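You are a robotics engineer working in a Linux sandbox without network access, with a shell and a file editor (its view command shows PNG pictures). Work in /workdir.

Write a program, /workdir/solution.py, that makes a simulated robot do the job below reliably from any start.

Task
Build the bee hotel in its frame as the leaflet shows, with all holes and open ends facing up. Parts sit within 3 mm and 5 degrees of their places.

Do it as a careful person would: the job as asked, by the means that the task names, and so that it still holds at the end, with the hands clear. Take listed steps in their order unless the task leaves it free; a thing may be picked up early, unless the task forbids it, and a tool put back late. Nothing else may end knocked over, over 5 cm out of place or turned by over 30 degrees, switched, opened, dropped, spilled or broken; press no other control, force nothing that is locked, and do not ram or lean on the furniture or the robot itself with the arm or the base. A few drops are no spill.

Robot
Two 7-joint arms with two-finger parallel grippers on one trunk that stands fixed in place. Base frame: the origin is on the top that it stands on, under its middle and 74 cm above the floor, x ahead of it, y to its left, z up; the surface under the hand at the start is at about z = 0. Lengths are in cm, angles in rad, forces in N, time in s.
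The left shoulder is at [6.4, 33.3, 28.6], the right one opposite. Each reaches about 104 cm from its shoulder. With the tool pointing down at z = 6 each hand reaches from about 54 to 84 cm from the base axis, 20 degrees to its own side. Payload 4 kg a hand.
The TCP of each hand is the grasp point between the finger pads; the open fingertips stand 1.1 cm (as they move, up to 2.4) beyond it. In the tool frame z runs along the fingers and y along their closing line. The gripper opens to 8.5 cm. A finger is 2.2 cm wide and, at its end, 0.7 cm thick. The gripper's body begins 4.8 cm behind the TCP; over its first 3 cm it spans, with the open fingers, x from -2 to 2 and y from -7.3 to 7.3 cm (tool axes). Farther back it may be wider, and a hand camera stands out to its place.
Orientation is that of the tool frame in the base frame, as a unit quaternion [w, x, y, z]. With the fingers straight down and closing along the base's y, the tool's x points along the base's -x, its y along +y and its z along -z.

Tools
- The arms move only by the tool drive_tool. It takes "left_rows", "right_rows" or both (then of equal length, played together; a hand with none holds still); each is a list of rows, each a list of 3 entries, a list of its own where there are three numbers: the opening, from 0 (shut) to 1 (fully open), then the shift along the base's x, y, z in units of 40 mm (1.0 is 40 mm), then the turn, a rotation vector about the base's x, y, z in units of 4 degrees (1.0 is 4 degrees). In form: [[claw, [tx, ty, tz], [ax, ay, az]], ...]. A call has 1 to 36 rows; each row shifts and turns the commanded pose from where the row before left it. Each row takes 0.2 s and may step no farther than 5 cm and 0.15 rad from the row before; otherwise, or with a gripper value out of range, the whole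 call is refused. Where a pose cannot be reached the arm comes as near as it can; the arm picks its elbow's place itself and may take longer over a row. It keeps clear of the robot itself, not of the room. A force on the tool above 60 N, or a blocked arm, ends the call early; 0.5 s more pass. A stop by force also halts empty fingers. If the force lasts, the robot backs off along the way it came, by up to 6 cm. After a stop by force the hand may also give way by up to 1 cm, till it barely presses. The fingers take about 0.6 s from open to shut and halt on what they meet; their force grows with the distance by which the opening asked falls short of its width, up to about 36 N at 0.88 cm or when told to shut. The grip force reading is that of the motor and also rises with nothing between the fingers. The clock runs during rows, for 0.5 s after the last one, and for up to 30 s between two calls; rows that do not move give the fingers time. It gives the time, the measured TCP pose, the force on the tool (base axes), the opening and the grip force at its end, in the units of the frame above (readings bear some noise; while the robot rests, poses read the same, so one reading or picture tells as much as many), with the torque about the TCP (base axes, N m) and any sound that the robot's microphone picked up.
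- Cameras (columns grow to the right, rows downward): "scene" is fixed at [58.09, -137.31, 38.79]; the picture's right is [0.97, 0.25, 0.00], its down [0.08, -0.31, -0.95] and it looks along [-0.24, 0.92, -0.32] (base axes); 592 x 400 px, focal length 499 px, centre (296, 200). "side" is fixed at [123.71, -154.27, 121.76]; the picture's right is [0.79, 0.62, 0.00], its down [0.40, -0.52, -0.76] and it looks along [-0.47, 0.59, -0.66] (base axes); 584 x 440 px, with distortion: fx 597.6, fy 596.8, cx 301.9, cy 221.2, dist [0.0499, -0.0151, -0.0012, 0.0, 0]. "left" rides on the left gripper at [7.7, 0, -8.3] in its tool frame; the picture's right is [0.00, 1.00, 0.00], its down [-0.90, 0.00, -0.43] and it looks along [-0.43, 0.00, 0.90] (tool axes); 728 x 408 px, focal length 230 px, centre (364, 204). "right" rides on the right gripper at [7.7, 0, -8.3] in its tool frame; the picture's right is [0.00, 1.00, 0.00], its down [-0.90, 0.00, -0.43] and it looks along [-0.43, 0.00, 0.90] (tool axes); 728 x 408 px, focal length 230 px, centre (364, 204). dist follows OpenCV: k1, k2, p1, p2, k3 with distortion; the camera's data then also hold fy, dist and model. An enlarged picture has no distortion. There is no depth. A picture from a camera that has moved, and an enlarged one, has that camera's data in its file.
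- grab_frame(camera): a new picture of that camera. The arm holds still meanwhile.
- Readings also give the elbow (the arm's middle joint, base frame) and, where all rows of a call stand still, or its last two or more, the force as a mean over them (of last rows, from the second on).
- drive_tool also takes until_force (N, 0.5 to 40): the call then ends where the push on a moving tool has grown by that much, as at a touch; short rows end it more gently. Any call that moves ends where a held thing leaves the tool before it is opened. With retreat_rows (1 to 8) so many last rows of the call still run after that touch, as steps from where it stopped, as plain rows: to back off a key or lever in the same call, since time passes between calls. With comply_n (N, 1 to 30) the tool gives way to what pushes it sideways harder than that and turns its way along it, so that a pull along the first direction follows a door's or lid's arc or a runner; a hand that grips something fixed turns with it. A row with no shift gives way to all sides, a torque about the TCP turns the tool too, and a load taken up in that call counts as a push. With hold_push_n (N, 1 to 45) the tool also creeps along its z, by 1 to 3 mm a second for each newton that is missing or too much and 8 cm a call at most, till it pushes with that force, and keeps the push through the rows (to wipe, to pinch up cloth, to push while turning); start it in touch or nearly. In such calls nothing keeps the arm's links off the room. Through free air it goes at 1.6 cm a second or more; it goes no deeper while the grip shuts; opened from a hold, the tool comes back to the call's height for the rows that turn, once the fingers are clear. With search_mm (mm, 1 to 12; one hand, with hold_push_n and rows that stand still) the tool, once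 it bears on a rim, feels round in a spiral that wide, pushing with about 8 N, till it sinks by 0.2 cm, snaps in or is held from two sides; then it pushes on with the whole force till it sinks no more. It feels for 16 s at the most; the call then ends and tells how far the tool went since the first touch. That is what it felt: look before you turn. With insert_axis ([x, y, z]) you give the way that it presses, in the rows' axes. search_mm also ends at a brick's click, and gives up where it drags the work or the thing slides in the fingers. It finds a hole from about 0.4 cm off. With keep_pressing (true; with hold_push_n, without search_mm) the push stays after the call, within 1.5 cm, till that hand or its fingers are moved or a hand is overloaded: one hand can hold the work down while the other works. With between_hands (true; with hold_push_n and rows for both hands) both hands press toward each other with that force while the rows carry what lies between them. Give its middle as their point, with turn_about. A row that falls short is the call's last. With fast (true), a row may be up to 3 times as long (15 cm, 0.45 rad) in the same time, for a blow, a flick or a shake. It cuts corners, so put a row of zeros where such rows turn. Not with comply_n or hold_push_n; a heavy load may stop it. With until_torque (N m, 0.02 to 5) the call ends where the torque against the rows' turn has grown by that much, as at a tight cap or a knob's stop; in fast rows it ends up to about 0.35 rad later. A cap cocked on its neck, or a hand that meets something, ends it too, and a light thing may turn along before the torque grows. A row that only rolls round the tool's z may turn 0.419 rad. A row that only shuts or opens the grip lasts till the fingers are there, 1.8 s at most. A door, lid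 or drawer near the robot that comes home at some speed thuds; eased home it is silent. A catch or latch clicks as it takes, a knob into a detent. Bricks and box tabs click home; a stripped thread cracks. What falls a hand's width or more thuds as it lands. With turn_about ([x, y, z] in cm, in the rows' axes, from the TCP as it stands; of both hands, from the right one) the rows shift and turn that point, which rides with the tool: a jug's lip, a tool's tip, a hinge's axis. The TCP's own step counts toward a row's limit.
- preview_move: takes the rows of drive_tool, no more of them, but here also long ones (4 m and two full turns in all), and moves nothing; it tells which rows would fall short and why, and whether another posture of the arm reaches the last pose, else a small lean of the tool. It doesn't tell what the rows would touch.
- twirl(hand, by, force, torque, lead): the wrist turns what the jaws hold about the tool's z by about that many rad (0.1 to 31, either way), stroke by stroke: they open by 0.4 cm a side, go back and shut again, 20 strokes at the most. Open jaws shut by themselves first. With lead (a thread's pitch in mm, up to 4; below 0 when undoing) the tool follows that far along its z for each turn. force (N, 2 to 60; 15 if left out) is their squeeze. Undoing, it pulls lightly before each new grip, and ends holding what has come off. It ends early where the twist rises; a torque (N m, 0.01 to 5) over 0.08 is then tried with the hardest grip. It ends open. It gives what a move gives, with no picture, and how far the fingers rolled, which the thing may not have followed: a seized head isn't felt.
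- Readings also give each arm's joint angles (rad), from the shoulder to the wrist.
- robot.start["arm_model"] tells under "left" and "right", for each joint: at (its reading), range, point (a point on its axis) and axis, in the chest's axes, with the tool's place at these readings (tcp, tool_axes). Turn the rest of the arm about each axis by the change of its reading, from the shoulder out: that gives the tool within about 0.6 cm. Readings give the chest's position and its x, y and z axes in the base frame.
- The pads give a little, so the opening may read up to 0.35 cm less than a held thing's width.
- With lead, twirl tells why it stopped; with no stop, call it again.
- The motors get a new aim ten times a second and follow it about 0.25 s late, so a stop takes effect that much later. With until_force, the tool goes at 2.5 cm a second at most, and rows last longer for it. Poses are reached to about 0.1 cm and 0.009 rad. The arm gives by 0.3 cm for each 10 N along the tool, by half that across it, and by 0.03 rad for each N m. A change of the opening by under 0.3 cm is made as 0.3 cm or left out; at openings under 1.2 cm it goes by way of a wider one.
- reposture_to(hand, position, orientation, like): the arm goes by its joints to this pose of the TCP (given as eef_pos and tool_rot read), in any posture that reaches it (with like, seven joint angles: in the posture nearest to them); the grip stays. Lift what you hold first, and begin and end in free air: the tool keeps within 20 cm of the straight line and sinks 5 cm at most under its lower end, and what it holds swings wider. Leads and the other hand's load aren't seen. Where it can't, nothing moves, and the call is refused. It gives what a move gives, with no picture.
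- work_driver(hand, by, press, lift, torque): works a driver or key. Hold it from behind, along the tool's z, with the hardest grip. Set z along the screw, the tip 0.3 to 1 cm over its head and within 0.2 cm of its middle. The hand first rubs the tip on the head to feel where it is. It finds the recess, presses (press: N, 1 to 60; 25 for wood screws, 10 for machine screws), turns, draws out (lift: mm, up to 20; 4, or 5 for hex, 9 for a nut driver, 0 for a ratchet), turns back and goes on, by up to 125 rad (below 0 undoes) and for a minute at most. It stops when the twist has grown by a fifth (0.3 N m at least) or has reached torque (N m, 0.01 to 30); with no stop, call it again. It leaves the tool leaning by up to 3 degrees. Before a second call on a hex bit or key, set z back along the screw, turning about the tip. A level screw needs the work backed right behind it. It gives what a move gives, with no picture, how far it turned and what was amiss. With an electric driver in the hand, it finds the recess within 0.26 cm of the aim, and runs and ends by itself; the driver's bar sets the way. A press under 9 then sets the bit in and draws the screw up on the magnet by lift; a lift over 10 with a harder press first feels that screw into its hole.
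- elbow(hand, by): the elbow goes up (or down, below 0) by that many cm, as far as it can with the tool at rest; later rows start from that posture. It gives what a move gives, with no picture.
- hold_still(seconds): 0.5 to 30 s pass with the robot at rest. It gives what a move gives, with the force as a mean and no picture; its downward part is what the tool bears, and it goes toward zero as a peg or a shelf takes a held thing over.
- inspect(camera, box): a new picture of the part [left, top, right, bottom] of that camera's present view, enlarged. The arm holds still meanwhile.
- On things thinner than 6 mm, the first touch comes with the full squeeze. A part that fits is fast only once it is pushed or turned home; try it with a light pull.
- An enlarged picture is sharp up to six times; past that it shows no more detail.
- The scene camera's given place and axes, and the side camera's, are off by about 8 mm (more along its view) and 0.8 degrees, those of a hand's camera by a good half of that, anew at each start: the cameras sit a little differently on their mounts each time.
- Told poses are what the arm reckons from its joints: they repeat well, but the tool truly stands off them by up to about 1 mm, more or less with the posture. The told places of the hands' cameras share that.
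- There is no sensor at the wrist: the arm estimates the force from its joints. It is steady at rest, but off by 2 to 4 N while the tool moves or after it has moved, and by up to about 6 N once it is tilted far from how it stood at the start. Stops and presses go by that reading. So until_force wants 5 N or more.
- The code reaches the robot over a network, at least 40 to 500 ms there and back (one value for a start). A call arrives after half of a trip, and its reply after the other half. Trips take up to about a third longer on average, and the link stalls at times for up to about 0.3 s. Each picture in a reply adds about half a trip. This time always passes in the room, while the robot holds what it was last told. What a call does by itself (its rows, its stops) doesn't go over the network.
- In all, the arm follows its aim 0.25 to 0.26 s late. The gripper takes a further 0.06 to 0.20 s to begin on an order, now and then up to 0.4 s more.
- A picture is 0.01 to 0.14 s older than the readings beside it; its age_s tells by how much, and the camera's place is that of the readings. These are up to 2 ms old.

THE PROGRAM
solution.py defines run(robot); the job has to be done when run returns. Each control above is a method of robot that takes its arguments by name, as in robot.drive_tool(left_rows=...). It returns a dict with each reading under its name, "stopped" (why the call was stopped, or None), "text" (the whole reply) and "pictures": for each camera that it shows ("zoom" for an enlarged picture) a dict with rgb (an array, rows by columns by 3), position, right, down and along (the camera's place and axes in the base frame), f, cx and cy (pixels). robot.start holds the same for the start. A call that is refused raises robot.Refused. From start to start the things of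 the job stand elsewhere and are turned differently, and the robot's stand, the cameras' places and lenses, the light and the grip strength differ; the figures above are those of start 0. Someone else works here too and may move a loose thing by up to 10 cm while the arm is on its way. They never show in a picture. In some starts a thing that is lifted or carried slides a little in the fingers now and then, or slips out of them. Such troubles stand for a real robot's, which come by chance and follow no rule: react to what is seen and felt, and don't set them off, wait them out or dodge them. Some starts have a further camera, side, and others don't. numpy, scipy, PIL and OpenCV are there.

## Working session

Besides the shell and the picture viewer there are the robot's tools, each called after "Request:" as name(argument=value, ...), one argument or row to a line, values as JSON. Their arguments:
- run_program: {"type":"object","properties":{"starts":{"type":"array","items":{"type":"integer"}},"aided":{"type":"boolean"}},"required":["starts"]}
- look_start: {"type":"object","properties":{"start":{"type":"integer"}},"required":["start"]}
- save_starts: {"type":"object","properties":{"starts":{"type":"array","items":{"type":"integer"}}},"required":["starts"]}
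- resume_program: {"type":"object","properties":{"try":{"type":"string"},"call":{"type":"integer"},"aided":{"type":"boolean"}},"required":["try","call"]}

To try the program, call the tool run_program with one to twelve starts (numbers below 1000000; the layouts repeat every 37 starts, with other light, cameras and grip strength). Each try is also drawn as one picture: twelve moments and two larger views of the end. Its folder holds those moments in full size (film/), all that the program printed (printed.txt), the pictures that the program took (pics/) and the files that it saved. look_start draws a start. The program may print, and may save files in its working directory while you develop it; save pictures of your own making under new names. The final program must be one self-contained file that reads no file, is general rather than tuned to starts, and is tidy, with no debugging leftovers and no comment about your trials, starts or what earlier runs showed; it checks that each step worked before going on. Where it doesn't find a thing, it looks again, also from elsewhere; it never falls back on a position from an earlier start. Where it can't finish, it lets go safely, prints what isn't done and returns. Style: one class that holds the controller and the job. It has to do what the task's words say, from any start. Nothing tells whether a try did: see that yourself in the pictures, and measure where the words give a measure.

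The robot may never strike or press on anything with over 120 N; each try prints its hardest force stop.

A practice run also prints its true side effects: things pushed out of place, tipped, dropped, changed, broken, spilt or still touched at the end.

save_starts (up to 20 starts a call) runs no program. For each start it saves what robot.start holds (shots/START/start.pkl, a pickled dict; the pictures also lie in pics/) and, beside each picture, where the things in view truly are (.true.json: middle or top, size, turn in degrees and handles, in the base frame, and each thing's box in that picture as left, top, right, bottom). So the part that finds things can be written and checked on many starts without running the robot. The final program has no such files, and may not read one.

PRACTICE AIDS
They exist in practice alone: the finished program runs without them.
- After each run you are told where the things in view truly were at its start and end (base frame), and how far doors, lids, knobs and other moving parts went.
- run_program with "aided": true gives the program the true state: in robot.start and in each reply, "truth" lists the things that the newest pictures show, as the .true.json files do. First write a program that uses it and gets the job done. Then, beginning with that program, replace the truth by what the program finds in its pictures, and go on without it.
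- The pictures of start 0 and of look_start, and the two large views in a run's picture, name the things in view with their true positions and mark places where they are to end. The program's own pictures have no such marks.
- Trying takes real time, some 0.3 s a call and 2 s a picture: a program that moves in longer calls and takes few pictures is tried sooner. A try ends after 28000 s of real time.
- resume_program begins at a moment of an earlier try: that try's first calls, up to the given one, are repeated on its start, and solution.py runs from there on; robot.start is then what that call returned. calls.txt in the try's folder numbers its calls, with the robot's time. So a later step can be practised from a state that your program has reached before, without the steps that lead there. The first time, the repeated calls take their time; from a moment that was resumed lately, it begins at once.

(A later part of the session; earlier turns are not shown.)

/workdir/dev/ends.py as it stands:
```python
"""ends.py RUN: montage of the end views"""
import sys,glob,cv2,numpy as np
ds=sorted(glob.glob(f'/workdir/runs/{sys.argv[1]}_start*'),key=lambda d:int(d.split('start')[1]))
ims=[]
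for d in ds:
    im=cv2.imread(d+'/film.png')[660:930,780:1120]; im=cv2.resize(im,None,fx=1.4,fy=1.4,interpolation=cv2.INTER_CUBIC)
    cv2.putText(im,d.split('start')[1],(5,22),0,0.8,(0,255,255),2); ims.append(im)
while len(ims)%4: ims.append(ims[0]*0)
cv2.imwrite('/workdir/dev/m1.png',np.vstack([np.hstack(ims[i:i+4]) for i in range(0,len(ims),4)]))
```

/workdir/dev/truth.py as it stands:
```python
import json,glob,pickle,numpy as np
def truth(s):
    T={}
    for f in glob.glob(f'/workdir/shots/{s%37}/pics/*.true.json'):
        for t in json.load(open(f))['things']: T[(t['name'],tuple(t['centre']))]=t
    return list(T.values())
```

Request:
run_program(
  starts=[20,21,22,23,24,25,26,27,28,29,30,31],
)

```text
start 20: the program ran to its end; ended at 1272 s after 632 calls; force stops 0; side effects: none; picture: runs/046_start20/film.png
truly, at the start (base frame, cm): grooved shelf board middle [36.5, -79.0, 3.6], turned 90.0 degrees; plain shelf board middle [31.5, -79.0, 3.6], turned 90.0 degrees; divider board middle [41.5, -83.7, 3.6], turned 90.0 degrees; drilled block middle [15.6, -17.0, 3.7], turned -154.0 degrees; roof board middle [26.5, -79.0, 5.0], turned 90.0 degrees; divider board middle [41.5, -74.3, 3.6], turned 90.0 degrees; drilled block middle [27.7, -3.2, 3.7], turned 161.0 degrees; roof board middle [21.5, -79.0, 5.0], turned 90.0 degrees; lacewing block middle [40.5, -23.3, 3.7], turned 144.0 degrees; cane plate middle [49.3, -82.7, 1.7], turned 88.0 degrees; thick bamboo cane middle [13.7, -35.2, 4.5], turned 106.0 degrees; thin bamboo cane middle [24.0, -29.5, 4.5], turned 90.0 degrees; thin bamboo cane middle [30.0, -23.7, 4.5], turned 90.0 degrees; thick bamboo cane middle [41.7, -14.7, 4.5], turned 48.0 degrees; thick bamboo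 cane middle [49.2, -30.6, 4.5], turned -111.0 degrees; thin bamboo cane middle [24.0, -17.9, 4.5], turned 90.0 degrees
truly, at the end (base frame, cm): grooved shelf board middle [41.3, -49.0, 4.2], turned 90.0 degrees; plain shelf board middle [32.8, -49.0, 4.2], turned 90.0 degrees; divider board middle [44.4, -46.0, 4.2], turned 180.0 degrees; drilled block middle [44.3, -43.1, 4.9], turned 90.0 degrees; roof board middle [28.0, -55.4, 5.6], turned 125.0 degrees; divider board middle [44.3, -51.9, 4.2], turned 180.0 degrees; drilled block middle [44.4, -54.8, 4.9], turned 90.0 degrees; roof board middle [28.0, -42.6, 5.6], turned -125.0 degrees; lacewing block middle [44.3, -48.9, 4.9], turned 90.0 degrees; cane plate middle [37.0, -48.9, 7.3], turned 90.0 degrees; thick bamboo cane middle [38.9, -55.3, 5.7], turned 77.0 degrees; thin bamboo cane middle [38.9, -42.7, 5.7], turned -15.0 degrees; thin bamboo cane middle [35.2, -46.2, 5.7], turned -14.0 degrees; thick bamboo cane middle [38.9, -46.2, 5.7], turned -72.0 degrees; thick bamboo cane middle [35.3, -51.8, 5.7], turned 174.0 degrees; thin bamboo cane middle [38.9, -51.8, 5.7], turned -45.0 degrees
The bee hotel is built.

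start 21: the program ran to its end; ended at 1182 s after 631 calls; force stops 0; side effects: none; picture: runs/046_start21/film.png
truly, at the start (base frame, cm): grooved shelf board middle [41.5, -79.0, 3.6], turned 90.0 degrees; plain shelf board middle [36.5, -79.0, 3.6], turned 90.0 degrees; divider board middle [46.5, -83.7, 3.6], turned 90.0 degrees; drilled block middle [19.8, -32.6, 3.7], turned -134.0 degrees; roof board middle [31.5, -79.0, 5.0], turned 90.0 degrees; divider board middle [46.5, -74.3, 3.6], turned 90.0 degrees; drilled block middle [57.4, -28.5, 3.7], turned 163.0 degrees; roof board middle [26.5, -79.0, 5.0], turned 90.0 degrees; lacewing block middle [43.4, -19.3, 3.7], turned 72.0 degrees; cane plate middle [56.3, -74.6, 1.7], turned 96.0 degrees; thick bamboo cane middle [16.4, -13.9, 4.5], turned 57.0 degrees; thin bamboo cane middle [29.0, -29.5, 4.5], turned 90.0 degrees; thin bamboo cane middle [35.0, -23.7, 4.5], turned 90.0 degrees; thick bamboo cane middle [33.5, 0.0, 4.5], turned -38.0 degrees; thick bamboo cane middle [58.6, -39.9, 4.5], turned -54.0 degrees; thin bamboo cane middle [29.0, -17.9, 4.5], turned 90.0 degrees
truly, at the end (base frame, cm): grooved shelf board middle [46.3, -49.0, 4.2], turned 90.0 degrees; plain shelf board middle [37.7, -49.0, 4.2], turned 90.0 degrees; divider board middle [49.3, -46.0, 4.2], turned -180.0 degrees; drilled block middle [49.4, -43.1, 4.9], turned 90.0 degrees; roof board middle [32.9, -55.4, 5.6], turned 125.0 degrees; divider board middle [49.3, -51.9, 4.2], turned -180.0 degrees; drilled block middle [49.3, -54.8, 4.9], turned 90.0 degrees; roof board middle [32.9, -42.6, 5.6], turned -125.0 degrees; lacewing block middle [49.3, -49.0, 4.9], turned -90.0 degrees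; cane plate middle [42.0, -49.0, 7.3], turned 90.0 degrees; thick bamboo cane middle [40.2, -42.7, 5.7], turned -18.0 degrees; thin bamboo cane middle [40.2, -46.2, 5.7], turned -15.0 degrees; thin bamboo cane middle [43.9, -51.9, 5.7], turned -15.0 degrees; thick bamboo cane middle [43.8, -55.3, 5.7], turned -83.0 degrees; thick bamboo cane middle [40.2, -51.8, 5.7], turned -114.0 degrees; thin bamboo cane middle [40.1, -55.3, 5.7], turned 15.0 degrees
The bee hotel is built.

start 22: the program ran to its end; ended at 1397 s after 696 calls; force stops 0; side effects: none; picture: runs/046_start22/film.png
truly, at the start (base frame, cm): grooved shelf board middle [36.5, -74.0, 3.6], turned 90.0 degrees; plain shelf board middle [31.5, -74.0, 3.6], turned 90.0 degrees; divider board middle [41.5, -78.7, 3.6], turned 90.0 degrees; drilled block middle [53.3, -11.7, 3.7], turned 76.0 degrees; roof board middle [26.5, -74.0, 5.0], turned 90.0 degrees; divider board middle [41.5, -69.3, 3.6], turned 90.0 degrees; drilled block middle [35.4, -23.1, 3.7], turned 176.0 degrees; roof board middle [21.5, -74.0, 5.0], turned 90.0 degrees; lacewing block middle [38.8, -11.4, 3.7], turned 40.0 degrees; cane plate middle [52.7, -78.1, 1.7], turned 90.0 degrees; thick bamboo cane middle [55.7, -37.2, 4.5], turned 152.0 degrees; thin bamboo cane middle [24.0, -24.5, 4.5], turned 90.0 degrees; thin bamboo cane middle [30.0, -18.7, 4.5], turned 90.0 degrees; thick bamboo cane middle [30.1, 5.1, 4.5], turned -25.0 degrees; thick bamboo cane middle [18.1, -17.4, 4.5], turned -176.0 degrees; thin bamboo cane middle [24.0, -12.9, 4.5], turned 90.0 degrees
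truly, at the end (base frame, cm): grooved shelf board middle [41.5, -44.0, 4.2], turned 90.0 degrees; plain shelf board middle [32.9, -44.1, 4.2], turned 90.0 degrees; divider board middle [44.5, -41.0, 4.2], turned 180.0 degrees; drilled block middle [44.4, -38.1, 4.9], turned 90.0 degrees; roof board middle [28.1, -50.4, 5.6], turned 125.0 degrees; divider board middle [44.5, -46.9, 4.2], turned -180.0 degrees; drilled block middle [44.5, -49.9, 4.9], turned 90.0 degrees; roof board middle [28.1, -37.6, 5.6], turned -125.0 degrees; lacewing block middle [44.4, -43.9, 4.9], turned -90.0 degrees; cane plate middle [37.2, -43.9, 7.3], turned 90.0 degrees; thick bamboo cane middle [35.4, -46.8, 5.7], turned 77.0 degrees; thin bamboo cane middle [39.0, -37.6, 5.7], turned 105.0 degrees; thin bamboo cane middle [35.4, -41.2, 5.7], turned -31.0 degrees; thick bamboo cane middle [39.0, -50.3, 5.7], turned -64.0 degrees; thick bamboo cane middle [35.3, -37.7, 5.7], turned 94.0 degrees; thin bamboo cane middle [39.0, -46.8, 5.7], turned -45.0 degrees
the drilled block slipped out of the fingers; looking for it
The bee hotel is built.

start 23: the program ran to its end; ended at 1425 s after 630 calls; force stops 0; side effects: none; picture: runs/046_start23/film.png
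truly, at the start (base frame, cm): grooved shelf board middle [36.5, -74.0, 3.6], turned 90.0 degrees; plain shelf board middle [31.5, -74.0, 3.6], turned 90.0 degrees; divider board middle [41.5, -78.7, 3.6], turned 90.0 degrees; drilled block middle [13.4, -21.3, 3.7], turned 176.0 degrees; roof board middle [26.5, -74.0, 5.0], turned 90.0 degrees; divider board middle [41.5, -69.3, 3.6], turned 90.0 degrees; drilled block middle [26.0, 6.8, 3.7], turned 61.0 degrees; roof board middle [21.5, -74.0, 5.0], turned 90.0 degrees; lacewing block middle [39.1, -9.3, 3.7], turned -68.0 degrees; cane plate middle [50.5, -71.9, 1.7], turned 93.0 degrees; thick bamboo cane middle [34.5, -2.0, 4.5], turned 8.0 degrees; thin bamboo cane middle [24.0, -24.5, 4.5], turned 90.0 degrees; thin bamboo cane middle [30.0, -18.7, 4.5], turned 90.0 degrees; thick bamboo cane middle [16.9, -36.5, 4.5], turned 120.0 degrees; thick bamboo cane middle [53.9, -0.5, 4.5], turned 78.0 degrees; thin bamboo cane middle [24.0, -12.9, 4.5], turned 90.0 degrees
truly, at the end (base frame, cm): grooved shelf board middle [41.4, -44.0, 4.2], turned 90.0 degrees; plain shelf board middle [32.9, -44.0, 4.2], turned 90.0 degrees; divider board middle [44.5, -41.1, 4.2], turned -180.0 degrees; drilled block middle [44.4, -38.2, 4.9], turned 91.0 degrees; roof board middle [28.1, -50.4, 5.6], turned 125.0 degrees; divider board middle [44.5, -46.9, 4.2], turned -180.0 degrees; drilled block middle [44.4, -49.9, 4.9], turned -90.0 degrees; roof board middle [28.1, -37.6, 5.6], turned 55.0 degrees; lacewing block middle [44.5, -43.9, 4.9], turned 90.0 degrees; cane plate middle [37.2, -44.0, 7.3], turned 90.0 degrees; thick bamboo cane middle [39.0, -41.2, 5.7], turned -126.0 degrees; thin bamboo cane middle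 [39.1, -37.8, 5.7], turned 15.0 degrees; thin bamboo cane middle [35.3, -41.2, 5.7], turned -31.0 degrees; thick bamboo cane middle [39.0, -50.3, 5.7], turned 166.0 degrees; thick bamboo cane middle [35.3, -37.7, 5.7], turned 63.0 degrees; thin bamboo cane middle [39.0, -46.9, 5.7], turned -45.0 degrees
The bee hotel is built.

start 24: the program ran to its end; ended at 1446 s after 670 calls; force stops 0; side effects: none; picture: runs/046_start24/film.png
truly, at the start (base frame, cm): grooved shelf board middle [36.5, -74.0, 3.6], turned 90.0 degrees; plain shelf board middle [31.5, -74.0, 3.6], turned 90.0 degrees; divider board middle [41.5, -78.7, 3.6], turned 90.0 degrees; drilled block middle [13.8, -20.5, 3.7], turned -94.0 degrees; roof board middle [26.5, -74.0, 5.0], turned 90.0 degrees; divider board middle [41.5, -69.3, 3.6], turned 90.0 degrees; drilled block middle [43.3, -26.2, 3.7], turned -121.0 degrees; roof board middle [21.5, -74.0, 5.0], turned 90.0 degrees; lacewing block middle [38.3, -6.0, 3.7], turned 90.0 degrees; cane plate middle [49.5, -78.1, 1.7], turned 91.0 degrees; thick bamboo cane middle [16.9, -30.6, 4.5], turned 175.0 degrees; thin bamboo cane middle [24.0, -24.5, 4.5], turned 90.0 degrees; thin bamboo cane middle [30.0, -18.7, 4.5], turned 90.0 degrees; thick bamboo cane middle [50.7, -16.0, 4.5], turned 36.0 degrees; thick bamboo cane middle [52.8, -25.1, 4.5], turned 2.0 degrees; thin bamboo cane middle [24.0, -12.9, 4.5], turned 90.0 degrees
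truly, at the end (base frame, cm): grooved shelf board middle [41.4, -44.1, 4.2], turned 90.0 degrees; plain shelf board middle [32.8, -44.0, 4.2], turned 90.0 degrees; divider board middle [44.4, -41.2, 4.2], turned -180.0 degrees; drilled block middle [44.3, -38.3, 4.9], turned -90.0 degrees; roof board middle [28.0, -50.4, 5.6], turned 125.0 degrees; divider board middle [44.4, -47.0, 4.2], turned 180.0 degrees; drilled block middle [44.3, -50.0, 4.9], turned -90.0 degrees; roof board middle [28.1, -37.7, 5.6], turned 55.0 degrees; lacewing block middle [44.4, -44.1, 4.9], turned 90.0 degrees; cane plate middle [37.1, -44.1, 7.3], turned 90.0 degrees; thick bamboo cane middle [39.0, -50.4, 5.7], turned -171.0 degrees; thin bamboo cane middle [39.0, -37.9, 5.7], turned 15.0 degrees; thin bamboo cane middle [35.2, -41.3, 5.7], turned -34.0 degrees; thick bamboo cane middle [39.0, -41.3, 5.7], turned -80.0 degrees; thick bamboo cane middle [35.2, -46.9, 5.7], turned -88.0 degrees; thin bamboo cane middle [39.0, -46.9, 5.7], turned -45.0 degrees
the lacewing block slipped out of the fingers; looking for it
the lacewing block slipped out of the fingers; looking for it
The bee hotel is built.

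start 25: the program ran to its end; ended at 1189 s after 374 calls; force stops 0; side effects: none; picture: runs/046_start25/film.png
truly, at the start (base frame, cm): grooved shelf board middle [31.5, -79.0, 3.6], turned 90.0 degrees; plain shelf board middle [26.5, -79.0, 3.6], turned 90.0 degrees; divider board middle [36.5, -83.7, 3.6], turned 90.0 degrees; drilled block middle [43.7, -1.4, 3.7], turned 175.0 degrees; roof board middle [21.5, -79.0, 5.0], turned 90.0 degrees; divider board middle [36.5, -74.3, 3.6], turned 90.0 degrees; drilled block middle [3.9, -16.7, 3.7], turned 172.0 degrees; roof board middle [16.5, -79.0, 5.0], turned 90.0 degrees; lacewing block middle [47.8, -29.5, 3.7], turned 130.0 degrees; cane plate middle [45.7, -81.5, 1.7], turned -98.0 degrees; thick bamboo cane middle [13.3, -38.0, 4.5], turned 165.0 degrees; thin bamboo cane middle [19.0, -29.5, 4.5], turned 90.0 degrees; thin bamboo cane middle [25.0, -23.7, 4.5], turned 90.0 degrees; thick bamboo cane middle [46.3, -19.9, 4.5], turned 15.0 degrees; thick bamboo cane middle [30.8, -30.1, 4.5], turned 64.0 degrees; thin bamboo cane middle [19.0, -17.9, 4.5], turned 90.0 degrees
truly, at the end (base frame, cm): grooved shelf board middle [36.4, -49.0, 4.2], turned 90.0 degrees; plain shelf board middle [27.8, -49.0, 4.2], turned 90.0 degrees; divider board middle [39.4, -46.1, 4.2], turned 180.0 degrees; drilled block middle [39.3, -54.9, 4.9], turned 90.0 degrees; roof board middle [21.5, -79.0, 5.0], turned 90.0 degrees; divider board middle [39.4, -52.0, 4.2], turned 180.0 degrees; drilled block middle [-4.0, -12.7, 3.7], turned 175.0 degrees; roof board middle [16.5, -79.0, 5.0], turned 90.0 degrees; lacewing block middle [47.8, -29.5, 3.7], turned 130.0 degrees; cane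 plate middle [45.7, -81.5, 1.7], turned -98.0 degrees; thick bamboo cane middle [13.3, -38.0, 4.5], turned 165.0 degrees; thin bamboo cane middle [19.0, -29.5, 4.5], turned 90.0 degrees; thin bamboo cane middle [25.0, -23.7, 4.5], turned 90.0 degrees; thick bamboo cane middle [46.3, -19.9, 4.5], turned 15.0 degrees; thick bamboo cane middle [30.8, -30.1, 4.5], turned 64.0 degrees; thin bamboo cane middle [19.0, -17.9, 4.5], turned 90.0 degrees
Stopping: the drilled block could not be set in its place
Not done: drilled block, lacewing block, cane plate, thick cane, thick cane, thick cane, thick cane, thin cane, thin cane, thin cane, thin cane, log, roof board, roof board

start 26: the program ran to its end; ended at 1334 s after 664 calls; force stops 0; side effects: none; picture: runs/046_start26/film.png
truly, at the start (base frame, cm): grooved shelf board middle [41.5, -79.0, 3.6], turned 90.0 degrees; plain shelf board middle [36.5, -79.0, 3.6], turned 90.0 degrees; divider board middle [46.5, -83.7, 3.6], turned 90.0 degrees; drilled block middle [19.4, -38.2, 3.7], turned -175.0 degrees; roof board middle [31.5, -79.0, 5.0], turned 90.0 degrees; divider board middle [46.5, -74.3, 3.6], turned 90.0 degrees; drilled block middle [57.8, -41.6, 3.7], turned 12.0 degrees; roof board middle [26.5, -79.0, 5.0], turned 90.0 degrees; lacewing block middle [26.0, -2.8, 3.7], turned -78.0 degrees; cane plate middle [55.4, -92.3, 1.7], turned 72.0 degrees; thick bamboo cane middle [9.1, -22.6, 4.5], turned 85.0 degrees; thin bamboo cane middle [29.0, -29.5, 4.5], turned 90.0 degrees; thin bamboo cane middle [35.0, -23.7, 4.5], turned 90.0 degrees; thick bamboo cane middle [49.2, -29.5, 4.5], turned -138.0 degrees; thick bamboo cane middle [21.4, -22.3, 4.5], turned -163.0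 degrees; thin bamboo cane middle [29.0, -17.9, 4.5], turned 90.0 degrees
truly, at the end (base frame, cm): grooved shelf board middle [46.4, -48.9, 4.2], turned 90.0 degrees; plain shelf board middle [37.8, -48.9, 4.2], turned 90.0 degrees; divider board middle [49.5, -46.0, 4.2], turned 180.0 degrees; drilled block middle [49.5, -43.1, 4.9], turned 90.0 degrees; roof board middle [33.1, -55.4, 5.6], turned 125.0 degrees; divider board middle [49.4, -51.9, 4.2], turned -180.0 degrees; drilled block middle [49.5, -54.8, 4.9], turned -90.0 degrees; roof board middle [33.0, -42.5, 5.6], turned -125.0 degrees; lacewing block middle [49.5, -48.9, 4.9], turned 90.0 degrees; cane plate middle [42.1, -48.9, 7.3], turned 91.0 degrees; thick bamboo cane middle [44.0, -55.2, 5.7], turned 70.0 degrees; thin bamboo cane middle [40.3, -46.2, 5.7], turned -14.0 degrees; thin bamboo cane middle [44.0, -51.8, 5.7], turned -15.0 degrees; thick bamboo cane middle [40.4, -51.7, 5.7], turned 147.0 degrees; thick bamboo cane middle [40.3, -42.6, 5.7], turned 138.0 degrees; thin bamboo cane middle [40.3, -55.3, 5.7], turned 14.0 degrees
The bee hotel is built.

start 27: the program ran to its end; ended at 1311 s after 764 calls; force stops 0; side effects: none; picture: runs/046_start27/film.png
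truly, at the start (base frame, cm): grooved shelf board middle [41.5, -79.0, 3.6], turned 90.0 degrees; plain shelf board middle [36.5, -79.0, 3.6], turned 90.0 degrees; divider board middle [46.5, -83.7, 3.6], turned 90.0 degrees; drilled block middle [15.5, -35.1, 3.7], turned -120.0 degrees; roof board middle [31.5, -79.0, 5.0], turned 90.0 degrees; divider board middle [46.5, -74.3, 3.6], turned 90.0 degrees; drilled block middle [11.4, -13.1, 3.7], turned 50.0 degrees; roof board middle [26.5, -79.0, 5.0], turned 90.0 degrees; lacewing block middle [40.8, -25.2, 3.7], turned 83.0 degrees; cane plate middle [54.9, -83.7, 1.7], turned 74.0 degrees; thick bamboo cane middle [52.9, -22.2, 4.5], turned -115.0 degrees; thin bamboo cane middle [29.0, -29.5, 4.5], turned 90.0 degrees; thin bamboo cane middle [35.0, -23.7, 4.5], turned 90.0 degrees; thick bamboo cane middle [51.3, -33.1, 4.5], turned 58.0 degrees; thick bamboo cane middle [46.1, -32.2, 4.5], turned -95.0 degrees; thin bamboo cane middle [29.0, -17.9, 4.5], turned 90.0 degrees
truly, at the end (base frame, cm): grooved shelf board middle [46.5, -49.0, 4.2], turned 90.0 degrees; plain shelf board middle [37.9, -49.0, 4.2], turned 90.0 degrees; divider board middle [49.5, -46.0, 4.2], turned -180.0 degrees; drilled block middle [49.4, -43.1, 4.9], turned -90.0 degrees; roof board middle [33.1, -55.4, 5.6], turned 125.0 degrees; divider board middle [49.5, -51.9, 4.2], turned -180.0 degrees; drilled block middle [49.4, -54.8, 4.9], turned -90.0 degrees; roof board middle [33.1, -42.5, 5.6], turned -125.0 degrees; lacewing block middle [49.5, -49.0, 4.9], turned -90.0 degrees; cane plate middle [42.2, -49.0, 7.3], turned 90.0 degrees; thick bamboo cane middle [40.4, -42.7, 5.7], turned -116.0 degrees; thin bamboo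 cane middle [40.4, -46.3, 5.7], turned -15.0 degrees; thin bamboo cane middle [44.0, -51.9, 5.7], turned -15.0 degrees; thick bamboo cane middle [44.0, -46.2, 5.7], turned -33.0 degrees; thick bamboo cane middle [40.4, -51.9, 5.7], turned -169.0 degrees; thin bamboo cane middle [40.3, -55.4, 5.7], turned 105.0 degrees
The bee hotel is built.

start 28: the program ran to its end; ended at 1382 s after 671 calls; force stops 0; side effects: none; picture: runs/046_start28/film.png
truly, at the start (base frame, cm): grooved shelf board middle [36.5, -79.0, 3.6], turned 90.0 degrees; plain shelf board middle [31.5, -79.0, 3.6], turned 90.0 degrees; divider board middle [41.5, -83.7, 3.6], turned 90.0 degrees; drilled block middle [38.4, -12.6, 3.7], turned -170.0 degrees; roof board middle [26.5, -79.0, 5.0], turned 90.0 degrees; divider board middle [41.5, -74.3, 3.6], turned 90.0 degrees; drilled block middle [51.0, -10.9, 3.7], turned -95.0 degrees; roof board middle [21.5, -79.0, 5.0], turned 90.0 degrees; lacewing block middle [10.8, -23.7, 3.7], turned 154.0 degrees; cane plate middle [51.9, -81.1, 1.7], turned 95.0 degrees; thick bamboo cane middle [13.1, -42.0, 4.5], turned -46.0 degrees; thin bamboo cane middle [24.0, -29.5, 4.5], turned 90.0 degrees; thin bamboo cane middle [30.0, -23.7, 4.5], turned 90.0 degrees; thick bamboo cane middle [51.2, -28.1, 4.5], turned 4.0 degrees; thick bamboo cane middle [18.5, -11.7, 4.5], turned 65.0 degrees; thin bamboo cane middle [24.0, -17.9, 4.5], turned 90.0 degrees
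truly, at the end (base frame, cm): grooved shelf board middle [41.4, -49.1, 4.2], turned 90.0 degrees; plain shelf board middle [32.8, -49.0, 4.2], turned 90.0 degrees; divider board middle [44.4, -46.2, 4.2], turned -180.0 degrees; drilled block middle [44.4, -55.0, 4.9], turned 91.0 degrees; roof board middle [28.1, -55.4, 5.6], turned 125.0 degrees; divider board middle [44.4, -52.0, 4.2], turned -180.0 degrees; drilled block middle [44.4, -43.2, 4.9], turned -90.0 degrees; roof board middle [28.1, -42.6, 5.6], turned -125.0 degrees; lacewing block middle [44.4, -49.0, 4.9], turned -89.0 degrees; cane plate middle [37.1, -49.1, 7.3], turned 90.0 degrees; thick bamboo cane middle [39.0, -55.4, 5.7], turned 29.0 degrees; thin bamboo cane middle [39.0, -42.9, 5.7], turned -15.0 degrees; thin bamboo cane middle [35.3, -46.3, 5.7], turned -15.0 degrees; thick bamboo cane middle [35.3, -51.9, 5.7], turned -71.0 degrees; thick bamboo cane middle [39.0, -46.3, 5.7], turned -85.0 degrees; thin bamboo cane middle [39.0, -51.9, 5.7], turned -45.0 degrees
The bee hotel is built.

start 29: the program ran to its end; ended at 1127 s after 615 calls; force stops 0; side effects: none; picture: runs/046_start29/film.png
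truly, at the start (base frame, cm): grooved shelf board middle [36.5, -74.0, 3.6], turned 90.0 degrees; plain shelf board middle [31.5, -74.0, 3.6], turned 90.0 degrees; divider board middle [41.5, -78.7, 3.6], turned 90.0 degrees; drilled block middle [24.3, 0.4, 3.7], turned -172.0 degrees; roof board middle [26.5, -74.0, 5.0], turned 90.0 degrees; divider board middle [41.5, -69.3, 3.6], turned 90.0 degrees; drilled block middle [49.4, -11.3, 3.7], turned 69.0 degrees; roof board middle [21.5, -74.0, 5.0], turned 90.0 degrees; lacewing block middle [42.8, 4.4, 3.7], turned -90.0 degrees; cane plate middle [49.4, -76.5, 1.7], turned 87.0 degrees; thick bamboo cane middle [18.2, -35.5, 4.5], turned -9.0 degrees; thin bamboo cane middle [24.0, -24.5, 4.5], turned 90.0 degrees; thin bamboo cane middle [30.0, -18.7, 4.5], turned 90.0 degrees; thick bamboo cane middle [17.1, -12.0, 4.5], turned -72.0 degrees; thick bamboo cane middle [9.7, -23.2, 4.5], turned 88.0 degrees; thin bamboo cane middle [24.0, -12.9, 4.5], turned 90.0 degrees
truly, at the end (base frame, cm): grooved shelf board middle [41.3, -44.0, 4.2], turned 90.0 degrees; plain shelf board middle [32.7, -43.9, 4.2], turned 90.0 degrees; divider board middle [44.2, -41.0, 4.2], turned -180.0 degrees; drilled block middle [44.2, -38.1, 4.9], turned 90.0 degrees; roof board middle [27.9, -50.4, 5.6], turned 125.0 degrees; divider board middle [44.3, -46.9, 4.2], turned -180.0 degrees; drilled block middle [44.3, -49.8, 4.9], turned 90.0 degrees; roof board middle [27.9, -37.6, 5.6], turned 55.0 degrees; lacewing block middle [44.3, -43.9, 4.9], turned 90.0 degrees; cane plate middle [36.9, -44.0, 7.3], turned 90.0 degrees; thick bamboo cane middle [35.1, -37.7, 5.7], turned -39.0 degrees; thin bamboo cane middle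 [38.7, -37.7, 5.7], turned -30.0 degrees; thin bamboo cane middle [35.1, -41.2, 5.7], turned -33.0 degrees; thick bamboo cane middle [38.9, -41.2, 5.7], turned 138.0 degrees; thick bamboo cane middle [38.9, -50.3, 5.7], turned 72.0 degrees; thin bamboo cane middle [38.8, -46.8, 5.7], turned -45.0 degrees
The bee hotel is built.

start 30: the program ran to its end; ended at 1380 s after 657 calls; force stops 0; side effects: none; picture: runs/046_start30/film.png
truly, at the start (base frame, cm): grooved shelf board middle [41.5, -79.0, 3.6], turned 90.0 degrees; plain shelf board middle [36.5, -79.0, 3.6], turned 90.0 degrees; divider board middle [46.5, -83.7, 3.6], turned 90.0 degrees; drilled block middle [21.8, -32.4, 3.7], turned -18.0 degrees; roof board middle [31.5, -79.0, 5.0], turned 90.0 degrees; divider board middle [46.5, -74.3, 3.6], turned 90.0 degrees; drilled block middle [45.1, -11.6, 3.7], turned -33.0 degrees; roof board middle [26.5, -79.0, 5.0], turned 90.0 degrees; lacewing block middle [56.1, -9.0, 3.7], turned 105.0 degrees; cane plate middle [57.0, -76.1, 1.7], turned 86.0 degrees; thick bamboo cane middle [21.3, -8.1, 4.5], turned -107.0 degrees; thin bamboo cane middle [29.0, -29.5, 4.5], turned 90.0 degrees; thin bamboo cane middle [35.0, -23.7, 4.5], turned 90.0 degrees; thick bamboo cane middle [38.9, -25.1, 4.5], turned 157.0 degrees; thick bamboo cane middle [31.3, -7.9, 4.5], turned 147.0 degrees; thin bamboo cane middle [29.0, -17.9, 4.5], turned 90.0 degrees
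truly, at the end (base frame, cm): grooved shelf board middle [46.5, -48.9, 4.2], turned 90.0 degrees; plain shelf board middle [37.9, -48.9, 4.2], turned 90.0 degrees; divider board middle [49.5, -46.0, 4.2], turned 180.0 degrees; drilled block middle [49.4, -43.0, 4.9], turned -90.0 degrees; roof board middle [33.1, -55.4, 5.6], turned 125.0 degrees; divider board middle [49.5, -51.9, 4.2], turned -180.0 degrees; drilled block middle [49.5, -54.8, 4.9], turned -89.0 degrees; roof board middle [33.1, -42.6, 5.6], turned -125.0 degrees; lacewing block middle [49.5, -48.8, 4.9], turned -90.0 degrees; cane plate middle [42.2, -48.9, 7.3], turned 90.0 degrees; thick bamboo cane middle [44.0, -55.2, 5.7], turned -169.0 degrees; thin bamboo cane middle [40.3, -46.2, 5.7], turned -13.0 degrees; thin bamboo cane middle [44.0, -51.8, 5.7], turned -15.0 degrees; thick bamboo cane middle [44.1, -46.2, 5.7], turned 66.0 degrees; thick bamboo cane middle [40.3, -42.6, 5.7], turned 101.0 degrees; thin bamboo cane middle [40.4, -55.3, 5.7], turned 12.0 degrees
The bee hotel is built.

start 31: the program ran to its end; ended at 1347 s after 643 calls; force stops 0; side effects: none; picture: runs/046_start31/film.png
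truly, at the start (base frame, cm): grooved shelf board middle [36.5, -74.0, 3.6], turned 90.0 degrees; plain shelf board middle [31.5, -74.0, 3.6], turned 90.0 degrees; divider board middle [41.5, -78.7, 3.6], turned 90.0 degrees; drilled block middle [44.5, 1.5, 3.7], turned -26.0 degrees; roof board middle [26.5, -74.0, 5.0], turned 90.0 degrees; divider board middle [41.5, -69.3, 3.6], turned 90.0 degrees; drilled block middle [48.1, -12.9, 3.7], turned 122.0 degrees; roof board middle [21.5, -74.0, 5.0], turned 90.0 degrees; lacewing block middle [32.8, 0.4, 3.7], turned 48.0 degrees; cane plate middle [52.4, -73.6, 1.7], turned 92.0 degrees; thick bamboo cane middle [53.0, -26.7, 4.5], turned -22.0 degrees; thin bamboo cane middle [24.0, -24.5, 4.5], turned 90.0 degrees; thin bamboo cane middle [30.0, -18.7, 4.5], turned 90.0 degrees; thick bamboo cane middle [16.2, -39.5, 4.5], turned -15.0 degrees; thick bamboo cane middle [9.8, -10.3, 4.5], turned -71.0 degrees; thin bamboo cane middle [24.0, -12.9, 4.5], turned 90.0 degrees
truly, at the end (base frame, cm): grooved shelf board middle [41.4, -44.0, 4.2], turned 90.0 degrees; plain shelf board middle [32.8, -43.9, 4.2], turned 90.0 degrees; divider board middle [44.5, -41.0, 4.2], turned -179.0 degrees; drilled block middle [44.3, -38.1, 4.9], turned -90.0 degrees; roof board middle [28.0, -50.4, 5.6], turned 125.0 degrees; divider board middle [44.5, -46.9, 4.2], turned -180.0 degrees; drilled block middle [44.3, -49.8, 4.9], turned 90.0 degrees; roof board middle [28.0, -37.6, 5.6], turned 55.0 degrees; lacewing block middle [44.4, -44.0, 4.9], turned -90.0 degrees; cane plate middle [37.1, -43.9, 7.3], turned 90.0 degrees; thick bamboo cane middle [35.3, -46.8, 5.7], turned -112.0 degrees; thin bamboo cane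 middle [38.9, -37.6, 5.7], turned 105.0 degrees; thin bamboo cane middle [35.2, -41.2, 5.7], turned -30.0 degrees; thick bamboo cane middle [38.9, -50.2, 5.7], turned 44.0 degrees; thick bamboo cane middle [35.3, -37.7, 5.7], turned -102.0 degrees; thin bamboo cane middle [38.9, -46.8, 5.7], turned -45.0 degrees
The bee hotel is built.
```

```bash
cd /workdir/dev; python ends.py 046; cp m1.png m2.png; ls ../runs/046_start25/pics | wc -l; awk '{print}' ../runs/046_start25/calls.txt | sed -n '175,260p' | cut -c1-110
```

```text
348
175 306.3 s drive_tool
176 306.4 s grab_frame
177 306.5 s inspect
178 309.6 s drive_tool
179 309.7 s grab_frame
180 309.8 s inspect
181 312.9 s drive_tool
182 314.1 s drive_tool
183 315.9 s drive_tool
184 315.9 s grab_frame
185 321.4 s drive_tool
186 321.5 s grab_frame
187 321.6 s inspect
188 327.3 s drive_tool
189 327.4 s grab_frame
190 329.2 s drive_tool
191 331.2 s drive_tool
192 331.3 s grab_frame
193 332.8 s drive_tool
194 337.9 s drive_tool
195 338.0 s grab_frame
196 340.4 s drive_tool
197 340.5 s grab_frame
198 346.8 s drive_tool
199 346.8 s grab_frame
200 349.3 s drive_tool
201 349.3 s grab_frame
202 384.1 s drive_tool
203 387.4 s reposture_to
204 390.0 s drive_tool
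205 390.1 s grab_frame
206 392.5 s drive_tool
207 392.6 s grab_frame
208 398.6 s drive_tool
209 398.7 s grab_frame
210 401.2 s drive_tool
211 401.3 s grab_frame
212 432.6 s drive_tool
213 437.3 s drive_tool
214 440.2 s reposture_to
215 443.8 s drive_tool
216 443.9 s grab_frame
217 445.9 s drive_tool
218 446.0 s grab_frame
219 448.1 s drive_tool
220 448.1 s grab_frame
221 450.2 s drive_tool
222 450.2 s grab_frame
223 452.3 s drive_tool
224 452.4 s grab_frame
225 454.4 s drive_tool
226 454.5 s grab_frame
227 456.5 s drive_tool
228 456.6 s grab_frame
229 458.6 s drive_tool
230 458.7 s grab_frame
231 463.5 s drive_tool
232 463.6 s grab_frame
233 466.9 s drive_tool
234 466.9 s grab_frame
235 469.4 s drive_tool
236 469.4 s grab_frame
237 475.7 s drive_tool
238 475.7 s grab_frame
239 478.2 s drive_tool
240 478.2 s grab_frame
241 514.3 s drive_tool
242 514.3 s grab_frame
243 516.8 s drive_tool
244 516.9 s grab_frame
245 522.9 s drive_tool
246 523.0 s grab_frame
247 525.4 s drive_tool
248 525.5 s grab_frame
249 558.1 s drive_tool
250 558.2 s grab_frame
251 563.6 s drive_tool
252 563.7 s grab_frame
253 566.2 s drive_tool
254 566.2 s grab_frame
255 572.5 s drive_tool
256 572.6 s grab_frame
257 575.0 s drive_tool
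258 575.1 s grab_frame
259 607.8 s drive_tool
260 607.9 s grab_frame
```

View /workdir/dev/m2.png

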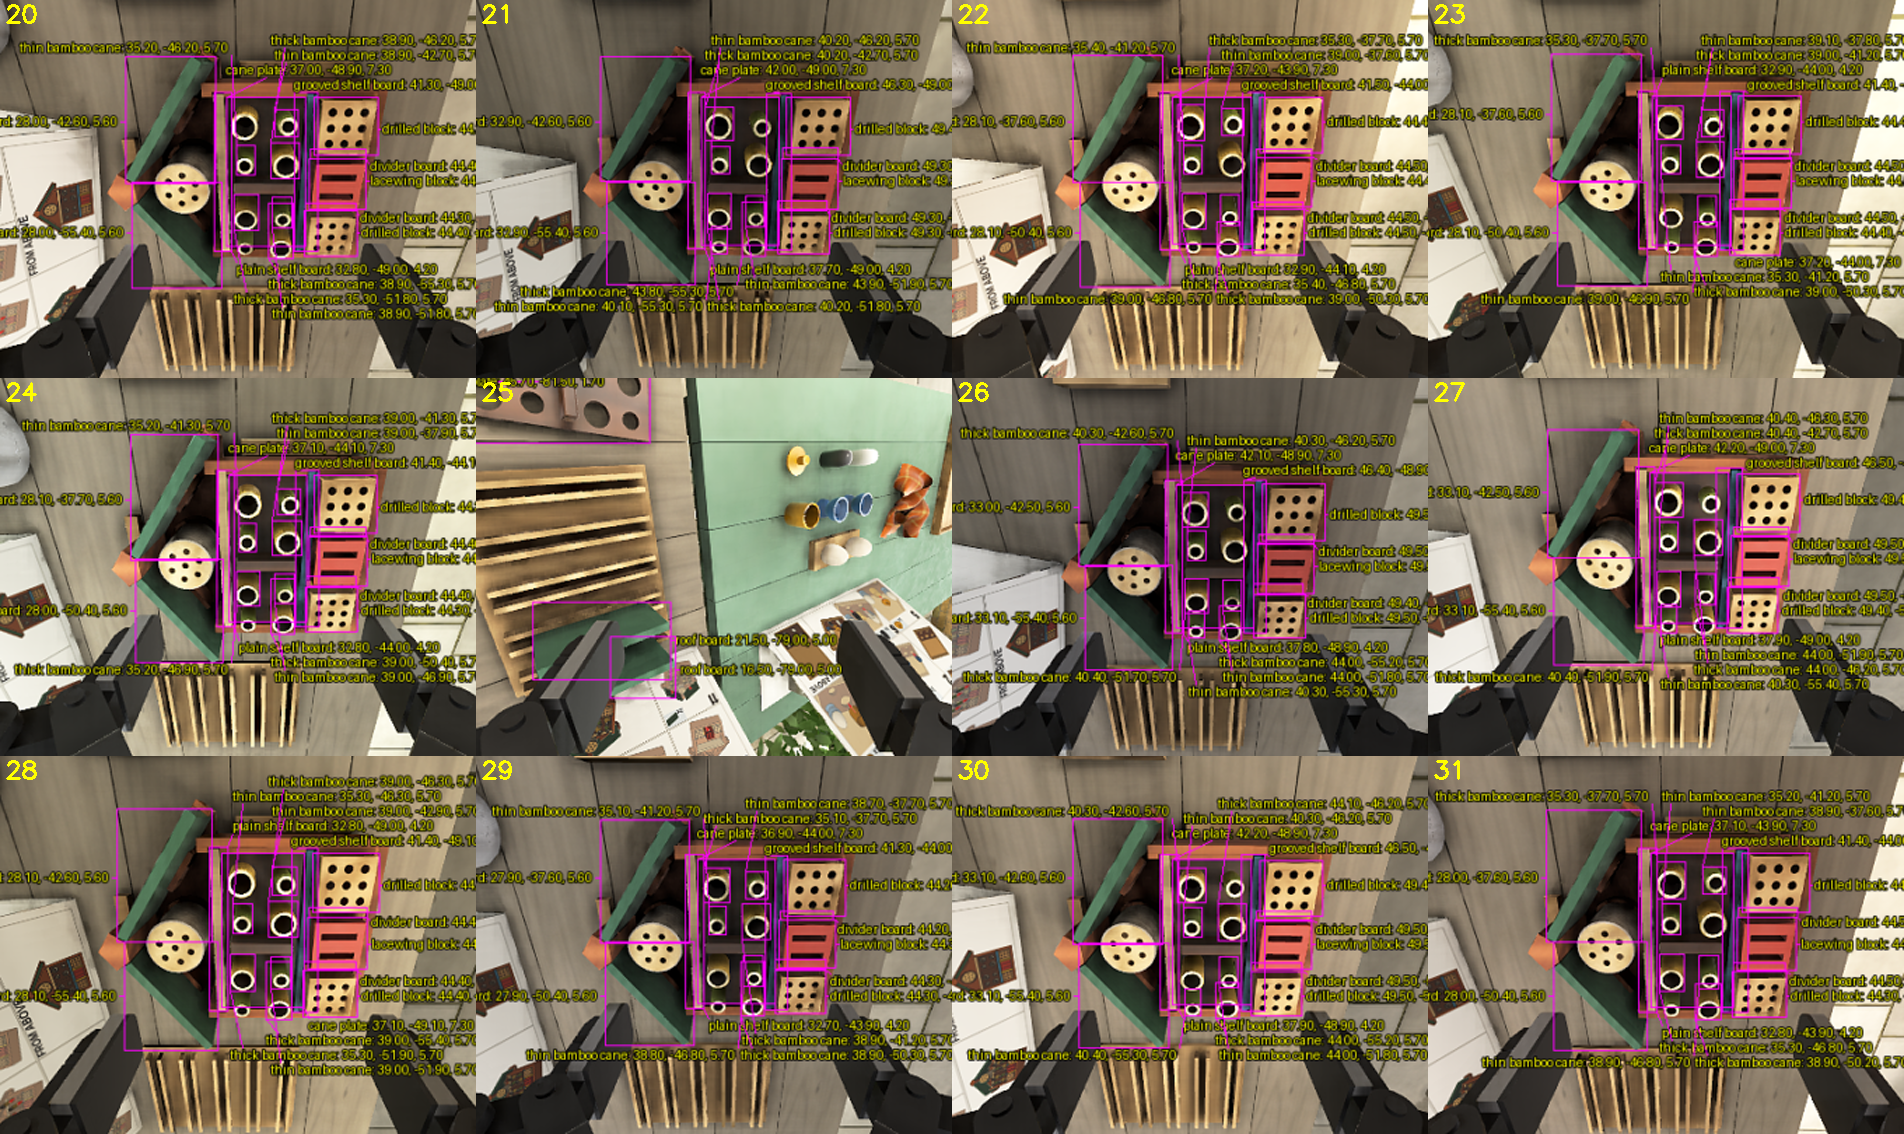

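View /workdir/runs/046_start25/film.png

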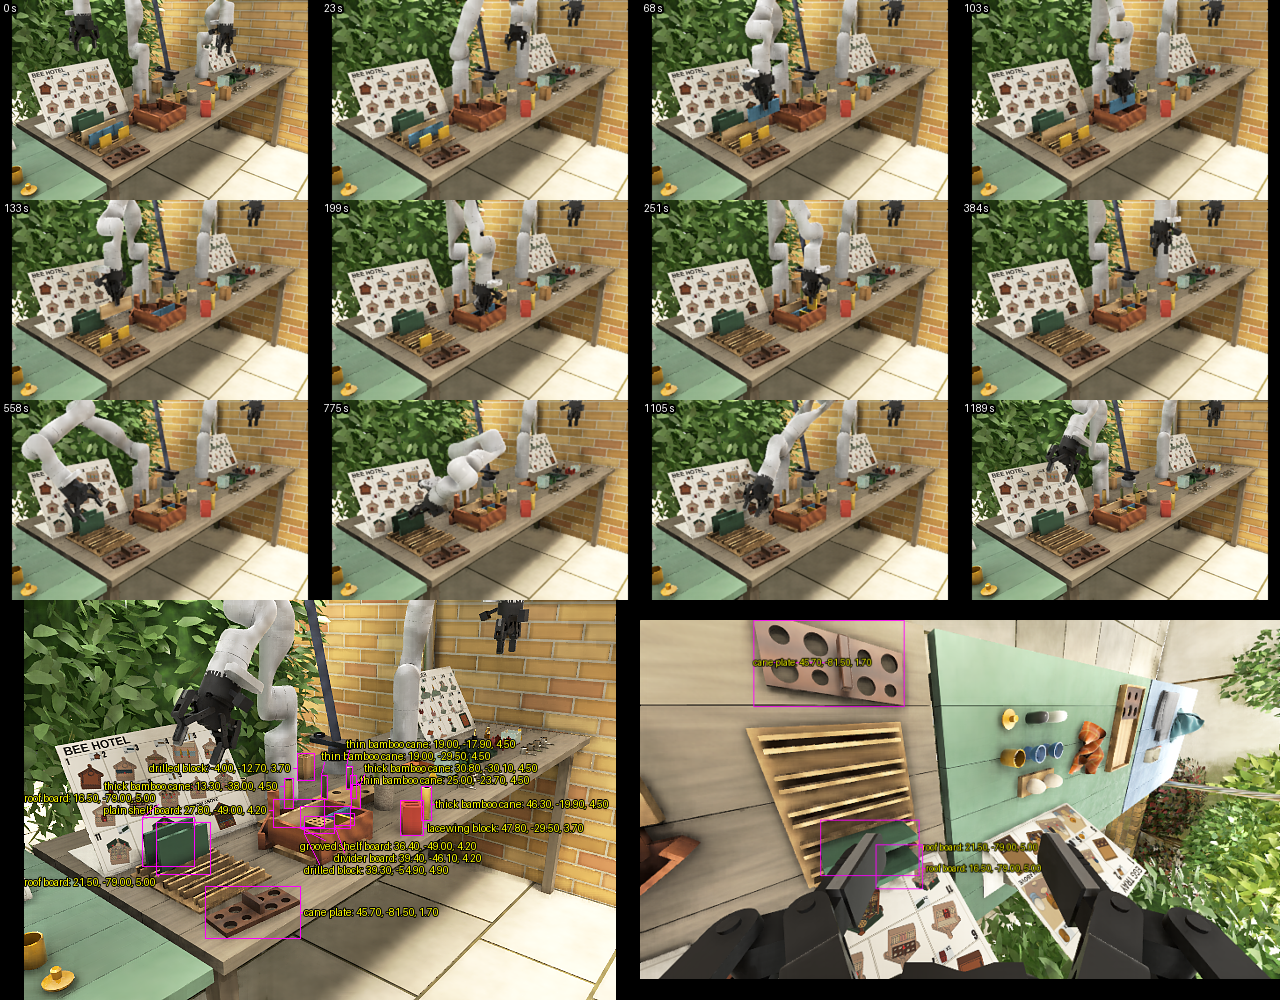

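```bash
cd /workdir/dev; ls ../runs/046_start25/pics | grep png | sed -n '68,110p' | tr '\n' ' '; cat off.py; cat mont.py | head -20; sed -n '160,176p' ../runs/046_start25/calls.txt
```

```text
162_zoom.png 165_right.png 166_zoom.png 168_right.png 169_zoom.png 180_right.png 181_zoom.png 186_right.png 188_right.png 189_zoom.png 192_right.png 195_right.png 200_right.png 201_zoom.png 204_right.png 205_zoom.png 207_right.png 208_zoom.png 210_right.png 211_zoom.png 215_right.png 218_right.png 219_zoom.png 221_right.png 224_right.png 227_right.png 230_right.png 232_right.png 234_right.png 239_right.png 241_right.png 243_right.png 245_right.png 251_right.png 253_right.png 255_right.png 257_right.png 259_right.png 261_right.png 264_right.png 266_right.png 268_right.png 270_right.png import sys, glob, pickle, time, importlib, cv2, numpy as np
sys.path.insert(0,'/workdir'); sys.path.insert(0,'/workdir/dev')
from solution import *
import solution as S
from mont import mont
from truth import truth
np.set_printoptions(precision=3,suppress=True,linewidth=200)
SHAPES={s.name:s for s in vars(S).values() if isinstance(s,SimpleNamespace) and hasattr(s,'edges')}
def logs(run):
    d=glob.glob(f'/workdir/runs/{run}'+('' if '_' in run else '_*'))[0]
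    return pickle.load(open(d+'/log.pkl','rb')), int(d.split('start')[1].split('_')[0])
def hotel(e):
    h=BeeHotel.__new__(BeeHotel); h.camera_in_tool=e['cit']; h.mounts={'right':e['mount'],'scene':e['mount']}; h.measured=lambda: e['tool']; h.note=lambda *a: None; h.steps=leaflet(); h.fixtures=[]; h.missed=[]; h.held=None; h.attempts=0; h.random=np.random.default_rng(0); h.gap=8.5; h.cast=e.get('cast',np.zeros(2)); h.reply={'right_finger_gap':e['gap']}
    h.frame=None if e['frame'] is None else thing(FRAME,e['frame'].copy())
    h.loose=[thing(SHAPES[n],p.copy()) for n,p in e['loose']]; h.built=[thing(SHAPES[n],p.copy()) for n,p in e['built']]
    return h
def view(e,mount=None):
    h=hotel(e)
    if mount is not None: h.mounts['right']=mount
    rgb=cv2.imdecode(e['png'],1); v=h.view_of(dict(e['pic'],rgb=rgb),e.get('camera','right')); v.rgb=rgb; v.tag=e['tag']; return v
def draw(v,items,things=None,k=1.5,box=None):
    im=cv2.resize(v.rgb[:,:,::-1],None,fx=k,fy=k,interpolation=cv2.INTER_CUBIC)
    for it in items:
        p,t=visible_edges(v,it,things or items)
        if not len(p): continue
        _,miss,st=match_edges(v,p,t,0.15); u,d=project(v,p)
        for q,m,s,dd in zip(u,miss,st,d):
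            good=s>6 and abs(m)<0.04+0.6*dd/v.focal
            cv2.circle(im,tuple(np.round(((q+0.5)*k-0.5)*8).astype(int)),7,(255,255,0) if good else (255,0,255),-1,cv2.LINE_AA,3)
    if box is not None: im=im[int(box[1]*k):int(box[3]*k),int(box[0]*k):int(box[2]*k)]
    cv2.putText(im,v.tag,(3,14),0,0.5,(0,255,255),1)
    return im
def short(T):
    return np.r_[T[:3,3],np.degrees(Rotation.from_matrix(T[:3,:3]).as_rotvec())]
def prep(run,idx):
    L,s=logs(run); h0=hotel([e for e in L if e['tag']=='step0'][0]); h0.map_bench()
    h=hotel(L[idx[-1]]); h.fixtures=h0.fixtures; h.hazard=h0.hazard
    return h,[view(L[i]) for i in idx]
NAMES={'grooved shelf board':GROOVED_SHELF,'plain shelf board':PLAIN_SHELF,'divider board':DIVIDER,'drilled block':DRILLED_BLOCK,'roof board':ROOF,'lacewing block':LACEWING_BLOCK,'cane plate':CANE_PLATE,'thick bamboo cane':THICK_CANE,'thin bamboo cane':THIN_CANE}
def synthetic(s):
    h=hotel(dict(cit=np.eye(4),mount=np.eye(4),tool=np.eye(4),gap=8.5,frame=None,loose=[],built=[])); T=truth(s)
    for t in T:
        sh=NAMES.get(t['name'],LOG); h.loose.append(thing(sh,level(*t['centre'][:2],sh.seat,t['yaw']-90*(sh is CANE_PLATE))))
    g=T[0]['centre']; h.frame=thing(FRAME,level(g[0]+11.6,g[1]+30)); h.map_bench(); return h
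import sys, cv2, numpy as np
def mont(files, out, cols=3, scale=1.0, label=True):
    ims=[]
    for f in files:
        im=cv2.imread(f) if isinstance(f,str) else f
        if im is None: im=np.zeros((100,100,3),np.uint8)
        im=cv2.resize(im,None,fx=scale,fy=scale,interpolation=cv2.INTER_AREA if scale<1 else cv2.INTER_CUBIC)
        if label and isinstance(f,str): cv2.putText(im,f[-34:],(3,12),0,0.4,(0,255,255),1)
        ims.append(im)
    h=max(i.shape[0] for i in ims); w=max(i.shape[1] for i in ims)
    rows=(len(ims)+cols-1)//cols
    M=np.zeros((rows*h,cols*w,3),np.uint8)
    for k,i in enumerate(ims):
        M[(k//cols)*h:(k//cols)*h+i.shape[0],(k%cols)*w:(k%cols)*w+i.shape[1]]=i
    cv2.imwrite(out,M)
if __name__=='__main__':
    mont(sys.argv[4:],sys.argv[1],int(sys.argv[2]),float(sys.argv[3]))
160 263.4 s grab_frame
161 263.6 s inspect
162 266.7 s drive_tool
163 266.8 s grab_frame
164 268.6 s drive_tool
165 270.6 s drive_tool
166 270.7 s grab_frame
167 272.5 s drive_tool
168 285.6 s drive_tool
169 294.4 s drive_tool
170 294.4 s grab_frame
171 294.6 s inspect
172 303.9 s drive_tool
173 303.9 s grab_frame
174 304.1 s inspect
175 306.3 s drive_tool
176 306.4 s grab_frame
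```

```bash
cd /workdir/runs/046_start25/pics; python /workdir/dev/mont.py /workdir/dev/m1.png 3 0.8 221_right.png 224_right.png 227_right.png 230_right.png 232_right.png 234_right.png 239_right.png 241_right.png 243_right.png 245_right.png 251_right.png 253_right.png
```

```text
(no output)
```

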